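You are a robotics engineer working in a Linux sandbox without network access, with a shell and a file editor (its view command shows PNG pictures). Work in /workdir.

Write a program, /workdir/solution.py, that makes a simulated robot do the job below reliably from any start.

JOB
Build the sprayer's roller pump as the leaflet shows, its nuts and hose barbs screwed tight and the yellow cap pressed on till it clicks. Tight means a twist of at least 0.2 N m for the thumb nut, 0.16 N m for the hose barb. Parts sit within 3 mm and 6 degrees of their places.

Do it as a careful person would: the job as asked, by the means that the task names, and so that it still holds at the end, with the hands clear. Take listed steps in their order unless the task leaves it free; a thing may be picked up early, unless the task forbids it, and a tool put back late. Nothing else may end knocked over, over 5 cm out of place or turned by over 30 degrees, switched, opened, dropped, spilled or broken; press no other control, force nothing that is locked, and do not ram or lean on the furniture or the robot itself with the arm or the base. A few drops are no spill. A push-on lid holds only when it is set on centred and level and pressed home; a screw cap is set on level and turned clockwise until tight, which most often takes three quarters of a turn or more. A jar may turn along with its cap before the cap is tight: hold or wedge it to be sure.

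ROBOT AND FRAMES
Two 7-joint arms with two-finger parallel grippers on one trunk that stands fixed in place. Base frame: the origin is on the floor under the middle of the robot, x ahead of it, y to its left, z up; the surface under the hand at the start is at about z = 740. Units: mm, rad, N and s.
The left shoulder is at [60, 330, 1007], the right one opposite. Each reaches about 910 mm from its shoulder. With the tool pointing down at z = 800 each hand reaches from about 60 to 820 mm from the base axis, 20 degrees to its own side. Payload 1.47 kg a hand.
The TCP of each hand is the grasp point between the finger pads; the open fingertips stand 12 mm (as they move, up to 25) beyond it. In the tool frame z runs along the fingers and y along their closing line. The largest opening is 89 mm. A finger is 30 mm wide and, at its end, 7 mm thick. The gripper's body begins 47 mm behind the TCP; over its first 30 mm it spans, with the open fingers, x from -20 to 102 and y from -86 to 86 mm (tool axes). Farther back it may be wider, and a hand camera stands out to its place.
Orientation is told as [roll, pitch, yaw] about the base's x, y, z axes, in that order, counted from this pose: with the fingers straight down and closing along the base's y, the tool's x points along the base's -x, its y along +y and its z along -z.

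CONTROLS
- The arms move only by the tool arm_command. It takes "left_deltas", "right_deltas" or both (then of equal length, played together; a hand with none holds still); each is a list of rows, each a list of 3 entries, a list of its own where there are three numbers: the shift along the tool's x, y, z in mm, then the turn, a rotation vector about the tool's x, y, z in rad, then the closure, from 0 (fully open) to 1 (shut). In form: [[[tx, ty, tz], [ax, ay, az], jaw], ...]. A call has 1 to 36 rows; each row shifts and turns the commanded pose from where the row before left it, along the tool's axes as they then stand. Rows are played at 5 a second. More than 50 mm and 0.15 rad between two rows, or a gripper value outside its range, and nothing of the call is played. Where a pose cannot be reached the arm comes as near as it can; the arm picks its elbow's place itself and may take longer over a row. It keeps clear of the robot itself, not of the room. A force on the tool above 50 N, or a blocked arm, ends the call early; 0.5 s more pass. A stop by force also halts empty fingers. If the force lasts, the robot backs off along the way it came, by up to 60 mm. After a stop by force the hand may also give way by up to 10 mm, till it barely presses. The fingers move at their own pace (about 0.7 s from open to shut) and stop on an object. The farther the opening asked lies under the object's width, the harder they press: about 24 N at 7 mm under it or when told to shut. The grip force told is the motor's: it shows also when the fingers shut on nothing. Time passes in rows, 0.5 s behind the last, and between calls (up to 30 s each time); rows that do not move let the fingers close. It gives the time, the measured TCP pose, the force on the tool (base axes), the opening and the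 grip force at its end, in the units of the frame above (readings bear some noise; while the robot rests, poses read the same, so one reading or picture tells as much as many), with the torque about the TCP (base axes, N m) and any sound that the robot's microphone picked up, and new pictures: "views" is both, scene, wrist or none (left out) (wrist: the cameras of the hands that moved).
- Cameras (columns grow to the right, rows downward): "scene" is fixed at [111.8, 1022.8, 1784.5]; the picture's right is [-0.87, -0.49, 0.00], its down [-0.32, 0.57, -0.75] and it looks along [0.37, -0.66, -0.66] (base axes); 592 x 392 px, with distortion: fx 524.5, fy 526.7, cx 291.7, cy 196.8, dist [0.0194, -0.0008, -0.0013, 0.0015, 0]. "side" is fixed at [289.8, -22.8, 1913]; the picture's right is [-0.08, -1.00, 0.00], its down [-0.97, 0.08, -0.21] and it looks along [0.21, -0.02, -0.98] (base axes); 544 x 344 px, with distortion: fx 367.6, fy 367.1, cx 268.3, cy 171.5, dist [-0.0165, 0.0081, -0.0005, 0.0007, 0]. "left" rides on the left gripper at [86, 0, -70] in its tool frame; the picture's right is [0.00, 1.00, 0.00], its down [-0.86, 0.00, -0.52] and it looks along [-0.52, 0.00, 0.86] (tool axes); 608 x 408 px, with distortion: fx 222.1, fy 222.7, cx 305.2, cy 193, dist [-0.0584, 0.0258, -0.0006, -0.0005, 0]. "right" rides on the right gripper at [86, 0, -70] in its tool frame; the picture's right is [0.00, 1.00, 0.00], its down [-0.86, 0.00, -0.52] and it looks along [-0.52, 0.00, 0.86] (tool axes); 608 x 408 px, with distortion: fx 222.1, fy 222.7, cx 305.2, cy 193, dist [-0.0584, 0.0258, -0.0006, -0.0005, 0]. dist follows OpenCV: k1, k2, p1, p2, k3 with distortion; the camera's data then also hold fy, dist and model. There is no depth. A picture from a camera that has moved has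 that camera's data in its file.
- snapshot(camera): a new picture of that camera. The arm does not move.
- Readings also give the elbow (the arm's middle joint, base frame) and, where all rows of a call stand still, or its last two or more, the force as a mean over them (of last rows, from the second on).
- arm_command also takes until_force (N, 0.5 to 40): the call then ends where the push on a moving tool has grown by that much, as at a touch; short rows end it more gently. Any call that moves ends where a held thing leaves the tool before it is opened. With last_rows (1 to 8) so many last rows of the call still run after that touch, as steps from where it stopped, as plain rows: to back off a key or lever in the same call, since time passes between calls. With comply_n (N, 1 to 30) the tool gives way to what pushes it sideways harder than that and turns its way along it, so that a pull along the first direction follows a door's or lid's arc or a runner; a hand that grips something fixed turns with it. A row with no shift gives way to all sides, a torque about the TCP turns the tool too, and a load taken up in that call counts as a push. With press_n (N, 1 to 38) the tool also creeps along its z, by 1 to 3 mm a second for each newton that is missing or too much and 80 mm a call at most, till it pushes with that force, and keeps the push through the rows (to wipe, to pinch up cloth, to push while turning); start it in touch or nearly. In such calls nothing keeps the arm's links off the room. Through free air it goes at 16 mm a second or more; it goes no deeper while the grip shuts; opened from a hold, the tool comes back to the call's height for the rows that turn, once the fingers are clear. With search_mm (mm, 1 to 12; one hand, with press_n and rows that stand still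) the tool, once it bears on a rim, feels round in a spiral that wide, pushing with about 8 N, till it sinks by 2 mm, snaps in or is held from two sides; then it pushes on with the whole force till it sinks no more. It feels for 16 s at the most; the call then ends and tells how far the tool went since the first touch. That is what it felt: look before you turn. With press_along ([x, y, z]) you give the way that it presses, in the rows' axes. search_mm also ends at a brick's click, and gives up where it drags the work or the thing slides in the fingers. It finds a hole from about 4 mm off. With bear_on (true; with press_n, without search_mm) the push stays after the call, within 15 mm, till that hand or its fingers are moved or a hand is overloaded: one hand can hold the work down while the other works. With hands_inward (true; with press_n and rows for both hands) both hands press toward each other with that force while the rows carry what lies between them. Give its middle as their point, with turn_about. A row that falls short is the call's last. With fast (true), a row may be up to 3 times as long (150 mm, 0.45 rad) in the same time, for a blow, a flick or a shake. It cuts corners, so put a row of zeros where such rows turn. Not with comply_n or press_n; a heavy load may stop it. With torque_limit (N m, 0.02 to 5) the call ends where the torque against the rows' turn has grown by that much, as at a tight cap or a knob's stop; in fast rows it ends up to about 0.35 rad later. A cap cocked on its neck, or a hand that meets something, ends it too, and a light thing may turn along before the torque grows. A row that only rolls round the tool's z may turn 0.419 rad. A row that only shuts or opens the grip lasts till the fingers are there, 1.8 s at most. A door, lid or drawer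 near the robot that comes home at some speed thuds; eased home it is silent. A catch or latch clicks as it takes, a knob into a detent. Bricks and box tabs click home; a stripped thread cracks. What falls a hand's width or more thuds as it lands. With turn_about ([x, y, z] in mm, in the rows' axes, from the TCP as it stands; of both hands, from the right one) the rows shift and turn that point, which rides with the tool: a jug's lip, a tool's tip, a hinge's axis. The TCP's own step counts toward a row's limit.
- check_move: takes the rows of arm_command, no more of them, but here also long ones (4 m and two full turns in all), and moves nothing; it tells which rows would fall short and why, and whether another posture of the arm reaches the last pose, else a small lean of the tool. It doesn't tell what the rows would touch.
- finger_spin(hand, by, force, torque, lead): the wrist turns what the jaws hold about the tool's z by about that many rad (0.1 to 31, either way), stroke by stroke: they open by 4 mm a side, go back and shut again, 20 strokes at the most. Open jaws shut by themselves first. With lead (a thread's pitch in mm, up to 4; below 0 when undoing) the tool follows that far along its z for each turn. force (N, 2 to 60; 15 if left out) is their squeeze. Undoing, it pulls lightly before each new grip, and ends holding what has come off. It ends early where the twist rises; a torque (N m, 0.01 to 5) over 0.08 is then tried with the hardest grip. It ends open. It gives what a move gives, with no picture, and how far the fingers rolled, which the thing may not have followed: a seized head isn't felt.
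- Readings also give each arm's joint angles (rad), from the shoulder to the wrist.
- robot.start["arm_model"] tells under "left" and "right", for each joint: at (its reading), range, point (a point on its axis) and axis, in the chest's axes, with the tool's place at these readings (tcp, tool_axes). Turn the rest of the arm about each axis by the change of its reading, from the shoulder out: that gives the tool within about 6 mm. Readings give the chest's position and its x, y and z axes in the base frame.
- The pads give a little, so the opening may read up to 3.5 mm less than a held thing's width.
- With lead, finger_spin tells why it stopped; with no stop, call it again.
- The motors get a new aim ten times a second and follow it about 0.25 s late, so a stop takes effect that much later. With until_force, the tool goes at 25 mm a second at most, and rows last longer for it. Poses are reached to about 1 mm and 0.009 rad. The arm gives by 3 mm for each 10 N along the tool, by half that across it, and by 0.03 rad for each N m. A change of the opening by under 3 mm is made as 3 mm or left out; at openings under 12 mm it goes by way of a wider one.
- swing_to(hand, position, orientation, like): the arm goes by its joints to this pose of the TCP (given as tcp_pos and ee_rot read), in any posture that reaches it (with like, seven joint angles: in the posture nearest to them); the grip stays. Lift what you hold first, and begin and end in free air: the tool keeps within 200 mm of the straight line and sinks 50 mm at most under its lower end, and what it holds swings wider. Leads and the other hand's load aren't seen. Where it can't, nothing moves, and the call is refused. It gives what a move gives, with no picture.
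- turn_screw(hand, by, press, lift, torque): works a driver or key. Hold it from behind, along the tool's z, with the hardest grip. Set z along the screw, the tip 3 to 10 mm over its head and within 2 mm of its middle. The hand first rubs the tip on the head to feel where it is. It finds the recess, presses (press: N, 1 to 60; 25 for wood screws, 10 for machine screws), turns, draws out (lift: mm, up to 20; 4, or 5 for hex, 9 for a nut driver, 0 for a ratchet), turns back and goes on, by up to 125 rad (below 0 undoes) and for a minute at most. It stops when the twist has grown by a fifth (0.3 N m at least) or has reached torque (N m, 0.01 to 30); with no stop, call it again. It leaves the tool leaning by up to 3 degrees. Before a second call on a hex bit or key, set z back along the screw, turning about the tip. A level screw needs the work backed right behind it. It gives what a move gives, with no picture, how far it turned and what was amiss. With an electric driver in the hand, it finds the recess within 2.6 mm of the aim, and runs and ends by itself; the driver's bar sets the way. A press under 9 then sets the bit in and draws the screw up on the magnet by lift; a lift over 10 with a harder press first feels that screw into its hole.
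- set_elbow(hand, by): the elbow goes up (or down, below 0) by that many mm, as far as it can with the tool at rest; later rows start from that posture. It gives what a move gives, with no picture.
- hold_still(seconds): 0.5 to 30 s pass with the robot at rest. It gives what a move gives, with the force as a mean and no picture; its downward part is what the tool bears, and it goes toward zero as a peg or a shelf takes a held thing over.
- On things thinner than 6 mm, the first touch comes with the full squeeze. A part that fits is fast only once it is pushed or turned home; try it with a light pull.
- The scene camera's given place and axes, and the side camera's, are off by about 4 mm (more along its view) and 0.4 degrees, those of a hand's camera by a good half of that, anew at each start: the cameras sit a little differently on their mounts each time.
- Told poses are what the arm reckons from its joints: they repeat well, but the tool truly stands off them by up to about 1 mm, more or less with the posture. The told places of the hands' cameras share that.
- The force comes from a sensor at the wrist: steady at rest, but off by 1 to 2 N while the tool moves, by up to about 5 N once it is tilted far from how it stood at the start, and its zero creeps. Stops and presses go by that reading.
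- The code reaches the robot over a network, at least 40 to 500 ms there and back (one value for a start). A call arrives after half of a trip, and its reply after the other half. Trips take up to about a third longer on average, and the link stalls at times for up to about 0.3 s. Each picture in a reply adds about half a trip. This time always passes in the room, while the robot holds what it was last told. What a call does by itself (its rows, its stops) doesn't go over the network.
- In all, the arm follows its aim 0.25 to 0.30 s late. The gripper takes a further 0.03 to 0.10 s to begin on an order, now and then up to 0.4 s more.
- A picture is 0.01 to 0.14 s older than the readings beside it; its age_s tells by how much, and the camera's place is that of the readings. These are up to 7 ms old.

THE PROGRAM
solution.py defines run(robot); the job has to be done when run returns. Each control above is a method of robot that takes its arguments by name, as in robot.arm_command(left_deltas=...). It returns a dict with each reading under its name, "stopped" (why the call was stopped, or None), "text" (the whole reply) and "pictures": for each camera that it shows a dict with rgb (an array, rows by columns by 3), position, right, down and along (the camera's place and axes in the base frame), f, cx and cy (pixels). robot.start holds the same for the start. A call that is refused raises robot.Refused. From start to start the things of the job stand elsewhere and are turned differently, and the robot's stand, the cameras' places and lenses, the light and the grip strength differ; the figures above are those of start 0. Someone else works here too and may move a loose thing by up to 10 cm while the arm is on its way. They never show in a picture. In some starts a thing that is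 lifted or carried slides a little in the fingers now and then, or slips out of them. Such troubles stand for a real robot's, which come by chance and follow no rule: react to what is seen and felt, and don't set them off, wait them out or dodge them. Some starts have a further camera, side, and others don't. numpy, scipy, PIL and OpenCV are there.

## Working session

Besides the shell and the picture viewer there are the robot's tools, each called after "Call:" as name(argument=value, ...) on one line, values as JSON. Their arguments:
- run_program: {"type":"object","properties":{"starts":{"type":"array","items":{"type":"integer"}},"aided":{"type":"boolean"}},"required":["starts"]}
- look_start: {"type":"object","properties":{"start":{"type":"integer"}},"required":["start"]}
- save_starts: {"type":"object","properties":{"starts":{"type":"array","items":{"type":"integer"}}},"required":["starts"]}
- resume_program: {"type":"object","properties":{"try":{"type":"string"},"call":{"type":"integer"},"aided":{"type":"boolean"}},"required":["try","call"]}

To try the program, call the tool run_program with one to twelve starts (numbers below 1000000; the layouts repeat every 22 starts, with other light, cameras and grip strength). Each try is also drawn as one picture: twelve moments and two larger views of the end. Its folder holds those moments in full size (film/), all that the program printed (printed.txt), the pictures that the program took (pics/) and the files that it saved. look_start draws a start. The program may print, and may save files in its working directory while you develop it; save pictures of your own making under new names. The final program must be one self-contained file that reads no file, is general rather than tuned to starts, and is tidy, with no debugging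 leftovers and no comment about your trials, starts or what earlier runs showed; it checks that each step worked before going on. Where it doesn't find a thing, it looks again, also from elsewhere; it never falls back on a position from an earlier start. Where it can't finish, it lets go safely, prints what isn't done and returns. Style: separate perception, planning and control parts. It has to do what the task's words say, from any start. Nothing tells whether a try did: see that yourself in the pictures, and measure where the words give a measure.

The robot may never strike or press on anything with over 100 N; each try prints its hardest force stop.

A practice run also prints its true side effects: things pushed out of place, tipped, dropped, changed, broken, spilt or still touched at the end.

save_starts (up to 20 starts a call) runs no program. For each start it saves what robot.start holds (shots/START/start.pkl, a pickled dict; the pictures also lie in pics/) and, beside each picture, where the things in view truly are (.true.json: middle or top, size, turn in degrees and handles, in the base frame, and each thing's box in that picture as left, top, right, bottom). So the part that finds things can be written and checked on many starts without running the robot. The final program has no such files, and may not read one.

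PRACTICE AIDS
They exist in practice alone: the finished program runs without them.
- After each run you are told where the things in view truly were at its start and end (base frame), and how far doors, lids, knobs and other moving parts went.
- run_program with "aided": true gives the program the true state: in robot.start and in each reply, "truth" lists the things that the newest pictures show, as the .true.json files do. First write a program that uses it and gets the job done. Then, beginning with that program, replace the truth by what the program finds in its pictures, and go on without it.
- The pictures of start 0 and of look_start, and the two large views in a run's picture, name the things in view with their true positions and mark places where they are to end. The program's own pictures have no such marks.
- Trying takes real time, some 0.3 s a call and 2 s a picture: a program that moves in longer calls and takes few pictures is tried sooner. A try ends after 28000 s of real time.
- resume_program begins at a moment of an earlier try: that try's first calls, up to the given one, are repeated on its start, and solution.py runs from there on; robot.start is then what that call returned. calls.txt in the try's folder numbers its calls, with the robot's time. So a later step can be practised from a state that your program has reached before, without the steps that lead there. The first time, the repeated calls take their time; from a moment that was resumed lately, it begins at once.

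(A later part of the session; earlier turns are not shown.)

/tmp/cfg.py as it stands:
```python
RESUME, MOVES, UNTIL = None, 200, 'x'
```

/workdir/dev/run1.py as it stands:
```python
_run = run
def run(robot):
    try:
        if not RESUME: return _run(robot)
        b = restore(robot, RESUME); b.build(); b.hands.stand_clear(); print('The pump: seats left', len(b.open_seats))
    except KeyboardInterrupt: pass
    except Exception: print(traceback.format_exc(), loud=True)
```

```bash
cd /workdir && wc -l src/* && cat dev/mk.sh dev/build.sh && cat src/00_head* src/10_geom* src/12_parts*
```

```text
    16 src/00_head.py
   270 src/10_geom.py
   138 src/12_parts.py
   124 src/14_kinds.py
   435 src/20_view.py
    91 src/25_world.py
   463 src/30_plan.py
   178 src/40_control.py
   146 src/45_hands.py
   294 src/50_job.py
  2155 total
#!/bin/bash
# usage: mk.sh RESUME MOVES UNTIL [runfile]
cd /workdir; r=None; [ "$1" != "-" ] && r="'/workdir/runs/$1.pkl'"
echo "RESUME, MOVES, UNTIL = $r, $2, '$3'" > /tmp/cfg.py
dev/build.sh dev/hook.py /tmp/cfg.py ${4:-dev/run1.py}
#!/bin/bash
# usage: build.sh [extra dev files...]
cd /workdir; cat src/*.py "$@" > solution.py; python -m py_compile solution.py && rm -rf __pycache__; wc -l solution.py
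"""Builds the roller pump of the leaflet with a two-armed robot.

The file has four parts: geometry (poses and the shapes of the parts), perception, planning and control.
The job itself, step by step as in the leaflet, stands at the end.
Lengths are in mm, angles in rad, forces in N; poses are 4x4 matrices in the base frame.
"""
import functools
import itertools
from dataclasses import dataclass, replace

import cv2
import numpy as np
from scipy import ndimage
from scipy.linalg import block_diag
from scipy.spatial.transform import Rotation

# ======================================================================================================================
# Geometry
# ======================================================================================================================

X, Y, Z = np.eye(3)
TABLE = 740.0
SKIN = 0.25
TOOL_DOWN = np.diag([-1.0, 1.0, -1.0])


def norm(v):
    return np.sqrt(np.square(v).sum(axis=-1))


def unit(v):
    v = np.asarray(v, float)
    return v / np.maximum(norm(v), 1e-9)[..., None]


def wrap(angle, period=2 * np.pi):
    return (angle + period / 2) % period - period / 2


def turn(vector):
    return cv2.Rodrigues(np.asarray(vector, float))[0]


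def turn_of(rotation):
    return Rotation.from_matrix(rotation).as_rotvec()


def turn_onto(a, b):
    """The shortest rotation that takes the direction a to b."""
    axis = np.cross(a, b)
    if norm(axis) < 1e-9:
        axis = np.cross(a, X if abs(a[0]) < 0.9 else Y)
    return turn(unit(axis) * np.arctan2(norm(np.cross(a, b)), np.dot(a, b)))


def heading(angle):
    return np.array([np.cos(angle), np.sin(angle), 0.0])


def azimuth(v):
    return float(np.arctan2(v[1], v[0]))


def frame(position=(0, 0, 0), rotation=None):
    pose = np.eye(4)
    pose[:3, 3] = position
    if rotation is not None:
        pose[:3, :3] = rotation
    return pose


def inverse(pose):
    return frame(-pose[:3, :3].T @ pose[:3, 3], pose[:3, :3].T)


def apply(pose, points):
    return np.asarray(points) @ pose[:3, :3].T + pose[:3, 3]


def shifted(pose, shift):
    return frame(shift) @ pose


def turned(pose, vector, about=None):
    """The pose turned by a rotation vector of the base frame, about its own origin or a given point."""
    about = pose[:3, 3] if about is None else np.asarray(about)
    return frame(about, turn(vector)) @ frame(-about) @ pose


def offset(start, end):
    """The shift and the turn, in base axes, that take one pose to another."""
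    return end[:3, 3] - start[:3, 3], turn_of(end[:3, :3] @ start[:3, :3].T)


def tilt_of(pose):
    return float(np.arccos(np.clip(pose[2, 2], -1, 1)))


def ring(radius, z, count, centre=(0, 0), phase=0.0):
    angles = phase + np.arange(count) * 2 * np.pi / count
    return np.column_stack([centre[0] + radius * np.cos(angles), centre[1] + radius * np.sin(angles),
                            np.full(count, float(z))])


def circle_edge(radius, z, centre=(0, 0)):
    """Points and tangents along a circle."""
    count = int(np.clip(10 * radius ** 0.5, 12, 80))
    return ring(radius, z, count, centre), ring(1, 0, count, phase=np.pi / 2)


def line_edge(a, b):
    """Points and tangents along a straight edge, without its ends."""
    count = int(np.clip(1.6 * norm(b - a) ** 0.5, 2, 20))
    share = (np.arange(count) + 1) / (count + 1)
    return a + np.outer(share, b - a), np.tile(unit(b - a), (count, 1))


def extruded(flat, z, z0, z1):
    """Signed distance to a solid between two heights, from the signed distance to its ground plan."""
    along = np.maximum(z0 - z, z - z1)
    return np.minimum(np.maximum(flat, along), 0) + np.hypot(np.maximum(flat, 0), np.maximum(along, 0))


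def between_planes(starts, ways, normals, offsets):
    """The stretch of each ray that lies within a set of planes, apart from its very start."""
    rates = ways @ normals.T
    rates[rates == 0] = 1e-9
    lengths = (offsets - SKIN - starts @ normals.T) / rates
    return np.where(rates < 0, lengths, 1.5).max(axis=1), np.where(rates > 0, lengths, 1e6).min(axis=1)


def within_circle(starts, ways, centre, radius):
    """The stretch of each ray that lies over a circle of the ground plan; empty if it passes by."""
    starts, ways = starts[:, :2] - centre, ways[:, :2]
    speed = np.sum(ways ** 2, axis=1) + 1e-12
    nearest = -np.sum(starts * ways, axis=1) / speed
    half = np.sqrt(np.maximum(nearest ** 2 - (np.sum(starts ** 2, axis=1) - radius ** 2) / speed, 0))
    return nearest - half, nearest + half


class Tube:
    """A cylinder along z, with a bore that may lie off its axis."""

    def __init__(self, radius, z0, z1, bore=0.0, centre=(0, 0), bore_centre=None, chamfer=0.0, plain=False):
        self.radius, self.z0, self.z1, self.bore, self.chamfer, self.plain = radius, z0, z1, bore, chamfer, plain
        self.centre = np.array(centre, float)
        self.bore_centre = self.centre if bore_centre is None else np.array(bore_centre, float)

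    def distance(self, p):
        flat = np.hypot(p[..., 0] - self.centre[0], p[..., 1] - self.centre[1]) - self.radius
        if self.bore:
            inner = np.hypot(p[..., 0] - self.bore_centre[0], p[..., 1] - self.bore_centre[1])
            flat = np.maximum(flat, self.bore - inner)
        return extruded(flat, p[..., 2], self.z0, self.z1)

    def stretch(self, starts, ways):
        enter, leave = between_planes(starts, ways, np.array([Z, -Z]), np.array([self.z1, -self.z0]))
        near, far = within_circle(starts, ways, self.centre, self.radius - SKIN)
        return np.maximum(np.maximum(enter, near), 1.5), np.minimum(leave, far)

    def blocks(self, starts, ways):
        enter, leave = self.stretch(starts, ways)
        near, far = within_circle(starts, ways, self.bore_centre, self.bore + SKIN) if self.bore else (1e6, 1e6)
        return (enter < leave) & ((enter < near) | (leave > far))

    def corners(self):
        return np.vstack([ring(self.radius, z, 16, self.centre) for z in (self.z0, self.z1)])

    def edges(self, eye):
        found = []
        if self.plain:
            return found
        for z, inward in ((self.z0, 1), (self.z1, -1)):
            points, tangents = circle_edge(self.radius, z, self.centre)
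            if self.chamfer:
                outward = np.cross(tangents, Z)
                end_seen = (eye[2] - z) * inward < 0
                side_seen = np.sum((eye - points) * outward, axis=1) > 0
                sharp = np.where(side_seen, 0.5 if end_seen else 0.6, 0.6)[:, None]
                points = points + self.chamfer * (inward * (1 - sharp) * Z - sharp * outward)
            found.append((points, tangents))
            if self.bore:
                found.append(circle_edge(self.bore, z, self.bore_centre))
        away = eye[:2] - self.centre
        spread = np.arccos(min(1.0, self.radius / max(norm(away), 1e-6)))
        for side in (-1, 1):
            foot = np.append(self.centre, 0) + self.radius * heading(azimuth(away) + side * spread)
            found.append(line_edge(foot + self.z0 * Z, foot + self.z1 * Z))
        return found


class Prism:
    """A convex ground plan (counter-clockwise), drawn out along z."""

    def __init__(self, plan, z0, z1):
        self.plan, self.z0, self.z1 = np.array(plan, float)[:, :2], z0, z1
        sides = unit(np.roll(self.plan, -1, axis=0) - self.plan)
        self.normals = np.column_stack([sides[:, 1], -sides[:, 0]])
        self.offsets = np.sum(self.normals * self.plan, axis=1)

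    def distance(self, p):
        return extruded((p[..., :2] @ self.normals.T - self.offsets).max(-1), p[..., 2], self.z0, self.z1)

    def blocks(self, starts, ways):
        normals = np.vstack([np.pad(self.normals, ((0, 0), (0, 1))), Z, -Z])
        enter, leave = between_planes(starts, ways, normals, np.append(self.offsets, [self.z1, -self.z0]))
        return enter < leave

    def corners(self):
        return np.vstack([np.column_stack([self.plan, np.full(len(self.plan), z)]) for z in (self.z0, self.z1)])

    def edges(self, eye):
        low, high = np.split(self.corners(), 2)
        found = [line_edge(a, b) for a, b in zip(low, high)]
        return found + [line_edge(a, b) for rim in (low, high) for a, b in zip(rim, np.roll(rim, -1, axis=0))]


def box(x0, x1, y0, y1, z0, z1):
    return Prism([(x0, y0), (x1, y0), (x1, y1), (x0, y1)], z0, z1)


class SlottedDrum(Tube):
    """The rotor's body: a cylinder with round-bottomed slots, the first of them along x."""

    def __init__(self, radius, z0, z1, slots, pitch_radius, half_width):
        super().__init__(radius, z0, z1)
        self.slots, self.pitch_radius, self.half_width = slots, pitch_radius, half_width

    def distance(self, p):
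        r = np.hypot(p[..., 0], p[..., 1])
        angle = wrap(np.arctan2(p[..., 1], p[..., 0]), 2 * np.pi / self.slots)
        slot = np.hypot(np.minimum(r * np.cos(angle) - self.pitch_radius, 0), r * np.sin(angle))
        return extruded(np.maximum(r - self.radius, self.half_width - slot), p[..., 2], self.z0, self.z1)

    def blocks(self, starts, ways):
        enter, leave = self.stretch(starts, ways)
        hit = enter < leave
        lengths = np.linspace(enter[hit], leave[hit], 14, axis=1)[:, 1:-1, None]
        hit[hit] = (self.distance(starts[hit, None] + ways[hit, None] * lengths) < -SKIN).any(axis=1)
        return hit

    def edges(self, eye):
        mouth = np.sqrt(self.radius ** 2 - self.half_width ** 2)
        arc = ring(1, 0, 16)[4:13]
        one = []
        for z in (self.z0, self.z1):
            one.append((arc * self.half_width + [self.pitch_radius, 0, z], np.cross(Z, arc)))
            tooth = heading(np.pi / self.slots)
            one.append((np.array([tooth * self.radius + z * Z]), np.array([np.cross(Z, tooth)])))
        for y in (-self.half_width, self.half_width):
            one.append(line_edge(np.array([mouth, y, self.z0]), np.array([mouth, y, self.z1])))
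            one.append(line_edge(np.array([self.pitch_radius, y, self.z1]), np.array([mouth, y, self.z1])))
        points, tangents = (np.vstack(part) for part in zip(*one))
        turns = [turn(Z * 2 * np.pi * k / self.slots) for k in range(self.slots)]
        return [(points @ r.T, tangents @ r.T) for r in turns]


class Shape:
    """A rigid thing in its own frame: solids, holes drilled into them from above, and circles that show as edges."""

    def __init__(self, solids, marks=(), holes=()):
        self.solids, self.holes = solids, holes
        self.marks = list(marks) + [circle_edge(hole.radius, hole.z1, hole.centre) for hole in holes]
        self.corners = np.vstack([solid.corners() for solid in solids])
        self.middle = (self.corners.min(0) + self.corners.max(0)) / 2
        self.reach = float(norm(self.corners - self.middle).max())

    def distance(self, points):
        distance = np.min([solid.distance(points) for solid in self.solids], axis=0)
        for hole in self.holes:
            inner = np.minimum(hole.radius - norm(points[..., :2] - hole.centre), points[..., 2] - hole.z0)
            distance = np.maximum(distance, inner)
        return distance

    def edges(self, eye):
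        parts = [edge for solid in self.solids for edge in solid.edges(eye)] + self.marks
        return tuple(np.vstack(part) for part in zip(*parts))

    def hides(self, points, eye):
        """Which points (in the shape's frame) lie behind or in this shape, seen from the eye."""
        ways = unit(eye - points)
        ahead = np.maximum(np.sum((self.middle - points) * ways, axis=1), 0)
        near = norm(points + ways * ahead[:, None] - self.middle) < self.reach
        if near.any():
            near[near] = np.any([solid.blocks(points[near], ways[near]) for solid in self.solids], axis=0)
        return near
# The pump body stands on the table; x points away from the side that bears the lettering.
BASE_TOP, FLOOR, FACE, STUD_TOP, PORT_TOP = 8.0, 30.6, 75.5, 98.4, 56.1
BORE_RADIUS, BORE_CENTRE = 44.6, (-2.0, 0.0)
STUDS = ring(58.0, 0, 4, phase=np.pi / 4)
PORTS = np.array([[0, 100.0, 0], [0, -100.0, 0]])
SLOTS, SLOT_RADIUS = 8, 32.8
STUB, PLATE_THICKNESS, POCKET_FLOOR, BOSS_TOP = 18.0, 8.0, 7.6, 24.0
THREAD_LENGTH = 11.5

BODY = Shape(
    [box(-78.3, 78.3, -133.3, 133.3, 0, BASE_TOP),
     Tube(67.6, BASE_TOP, FACE, BORE_RADIUS, bore_centre=BORE_CENTRE),
     Tube(60, BASE_TOP, FLOOR, 7.7, plain=True)]
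    + [Tube(3.8, FACE, STUD_TOP, centre=stud[:2]) for stud in STUDS]
    + [Tube(18.5, BASE_TOP, PORT_TOP, 10.3, centre=port[:2]) for port in PORTS]
    + [Tube(14, BASE_TOP, 42, centre=port[:2] * share, plain=True) for port in PORTS for share in (0.75, 1)]
    + [Tube(7, BASE_TOP, 13, centre=(x, y), plain=True) for x in (-66, 66) for y in (-121, 121)],
    [circle_edge(7.7, FLOOR), circle_edge(48.8, FACE), circle_edge(51.2, FACE)])
RACK = Shape([box(-47.5, 47.5, -89.5, 89.5, 0, 15)],
             holes=[Tube(10.1, 4, 15, centre=(25 * i, 22 * j)) for i in (-1, 1) for j in (-3, -1, 1, 3)])
BLOCK = Shape([box(-42.5, 42.5, -42.5, 42.5, 0, 24.3)], holes=[Tube(8.3, 2, 24.3)])

# The leaflet is a tent. Its shape is drawn out along its foot edge; LEAFLET_STANDING sets it on that edge.
LEAFLET_WIDTH = 431.0
LEAFLET = Shape([Prism([(0, 0), (197, 0), (98.5, 292)], -LEAFLET_WIDTH / 2, LEAFLET_WIDTH / 2)])
LEAFLET_STANDING = frame(rotation=turn(X * np.pi / 2))


def fingertip(width):
    """How far the fingertips stand beyond the TCP: they swing on parallel links."""
    return np.sqrt(54.7 ** 2 - (width / 2 - 9.4) ** 2) - 29.6


# The gripper's solids are drawn out along the tool's x; GRIPPER_IN_TOOL takes them to the tool frame.
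GRIPPER_IN_TOOL = frame(rotation=np.column_stack([Y, Z, X]))
CAMERA_IN_TOOL = np.array([86.0, 0.0, -70.0])


@functools.lru_cache(maxsize=None)
def gripper(width):
    """The gripper at an opening in whole mm. The first four solids are the fingers."""
    half, tip = width / 2, fingertip(width)
    pads = [box(*sorted(side * (half + y) for y in (0, thick)), tip - back, tip - front, -15.3, 15.3)
            for thick, front, back in ((7, 0, 12), (13.5, 12, 50)) for side in (-1, 1)]
    link = np.array([(half + 14, tip - 42), (half + 3, tip - 50), (45, -92), (66 + half / 2, tip - 80)])
    links = [Prism(link, -12, 12), Prism(link[::-1] * [-1, 1], -12, 12)]
    body = [box(-55, 55, -85, -47, -24, 30), box(-52, 52, -150, -85, -37, 38), box(-19, 19, -123, -84, -59, -37)]
    camera = [box(-15, 15, -102, -63, 78, 113), box(-8, 8, -130, -85, 38, 78)]
    return Shape(pads + links + body + camera)


@functools.lru_cache(maxsize=None)
def gripper_skin(width):
    """Points on the fingers, and on the rest of the gripper, in the tool frame."""
    skins = []
    for index, solid in enumerate(gripper(width).solids):
        c = solid.corners()
        spacing = 5 if index < 4 else 9
        counts = [int(np.ceil(norm(c[k] - c[0]) / spacing)) + 1 for k in (1, 3, 4)]
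        grid = np.stack(np.meshgrid(*[np.linspace(0, 1, n) for n in counts]), -1).reshape(-1, 3)
        u, v, w = grid[((grid == 0) | (grid == 1)).any(axis=1)].T[..., None]
        flat = (1 - v) * ((1 - u) * c[0] + u * c[1]) + v * ((1 - u) * c[3] + u * c[2])
        skins.append(apply(GRIPPER_IN_TOOL, flat + w * (c[4] - c[0])))
    return np.vstack(skins[:4]), np.vstack(skins[4:])


class Kinematics:
    """An arm's joints. Postures are sought with the elbow straight up, the third joint at zero."""

    FREE = [0, 1, 3, 4, 5, 6]
    LEAST_BEND = 0.6

    def __init__(self, model, chest):
        self.home = np.array(model['at'])
        self.limits = np.array(model['range'])
        self.points = apply(chest, model['point'])
        self.axes = unit(model['axis']) @ chest[:3, :3].T
        self.tool = chest @ frame(model['tcp'], Rotation.from_matrix(np.transpose(model['tool_axes'])).as_matrix())
        self.shoulder = self.points[0]

    def forward(self, angles):
        """Tool poses, joint points and joint axes for rows of joint angles."""
        count = len(angles)
        chain = np.tile(np.eye(4), (count, 1, 1))
        points, axes = np.zeros((count, 7, 3)), np.zeros((count, 7, 3))
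        for i, (point, axis) in enumerate(zip(self.points, self.axes)):
            points[:, i] = chain[:, :3, :3] @ point + chain[:, :3, 3]
            axes[:, i] = chain[:, :3, :3] @ axis
            link = np.tile(np.eye(4), (count, 1, 1))
            link[:, :3, :3] = Rotation.from_rotvec(np.outer(angles[:, i] - self.home[i], axis)).as_matrix()
            link[:, :3, 3] = point - link[:, :3, :3] @ point
            chain = chain @ link
        return chain @ self.tool, points, axes

    def solve(self, poses):
        """Joint angles for tool poses, and which of them are well within the arm's reach."""
        poses = np.asarray(poses).reshape(-1, 4, 4)
        out = poses[:, :3, 3] - 200 * poses[:, :3, 2] - self.shoulder
        bearing = np.arctan2(out[:, 1], out[:, 0])
        angles = np.tile([0, 0.3, 0, 1.8, 0, 1.0, 0], (len(poses), 1))
        angles[:, 0] = bearing * np.sign(self.axes[0, 2])
        tools, _, axes = self.forward(angles)
        across = np.cross(tools[:, :3, 1], poses[:, :3, 1])
        angles[:, 6] = np.arctan2(np.sum(across * axes[:, 6], 1), np.sum(tools[:, :3, 1] * poses[:, :3, 1], 1))
        for _ in range(25):
            tools, points, axes = self.forward(angles)
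            spin = Rotation.from_matrix(poses[:, :3, :3] @ tools[:, :3, :3].transpose(0, 2, 1)).as_rotvec()
            error = np.hstack([(poses[:, :3, 3] - tools[:, :3, 3]) / 300, spin])
            if norm(error).max() < 1e-3:
                break
            lever = np.cross(axes, tools[:, None, :3, 3] - points) / 300
            effect = np.concatenate([lever, axes], axis=2)[:, self.FREE]
            step = np.linalg.solve(effect @ effect.transpose(0, 2, 1) + 5e-4 * np.eye(6), effect @ error[..., None])
            angles[:, self.FREE] += step[..., 0] / np.maximum(1, abs(step).max(axis=1) / 0.4)
        angles[:, 6] = wrap(angles[:, 6])
        within = ((angles > self.limits[:, 0] + 0.15) & (angles < self.limits[:, 1] - 0.15)).all(axis=1)
        return angles, within & (norm(error) < 4e-3) & (angles[:, 3] > self.LEAST_BEND) & (angles[:, 5] > -0.4)

    def reaches(self, pose):
        return bool(self.solve(pose)[1].all())

    def within_reach(self, pose):
        """The pose, moved toward or away from the shoulder as far as it takes for the arm to reach it."""
        inward = unit((self.shoulder - pose[:3, 3]) * [1, 1, 0])
        steps = sorted(range(-100, 400, 10), key=abs)
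        poses = [pose] if self.reaches(pose) else [shifted(pose, step * inward) for step in steps]
        return poses[int(self.solve(poses)[1].argmax())]

    def balls(self, angles):
        """Centres of balls, 50 mm in radius, that cover wrist and forearm."""
        tools, points, axes = self.forward(np.atleast_2d(angles))
        elbow, wrist = points[:, 3], points[:, 5]
        neck = [tools[:, :3, 3] - back * tools[:, :3, 2] for back in (175, 210, 245)]
        forearm = [wrist + share * (elbow - wrist) + side * 45 * axes[:, 5]
                   for share in (0, 0.2, 0.4, 0.7) for side in (-1, 1)]
        return np.stack(neck + forearm + [(neck[2] + wrist) / 2], axis=1)
```

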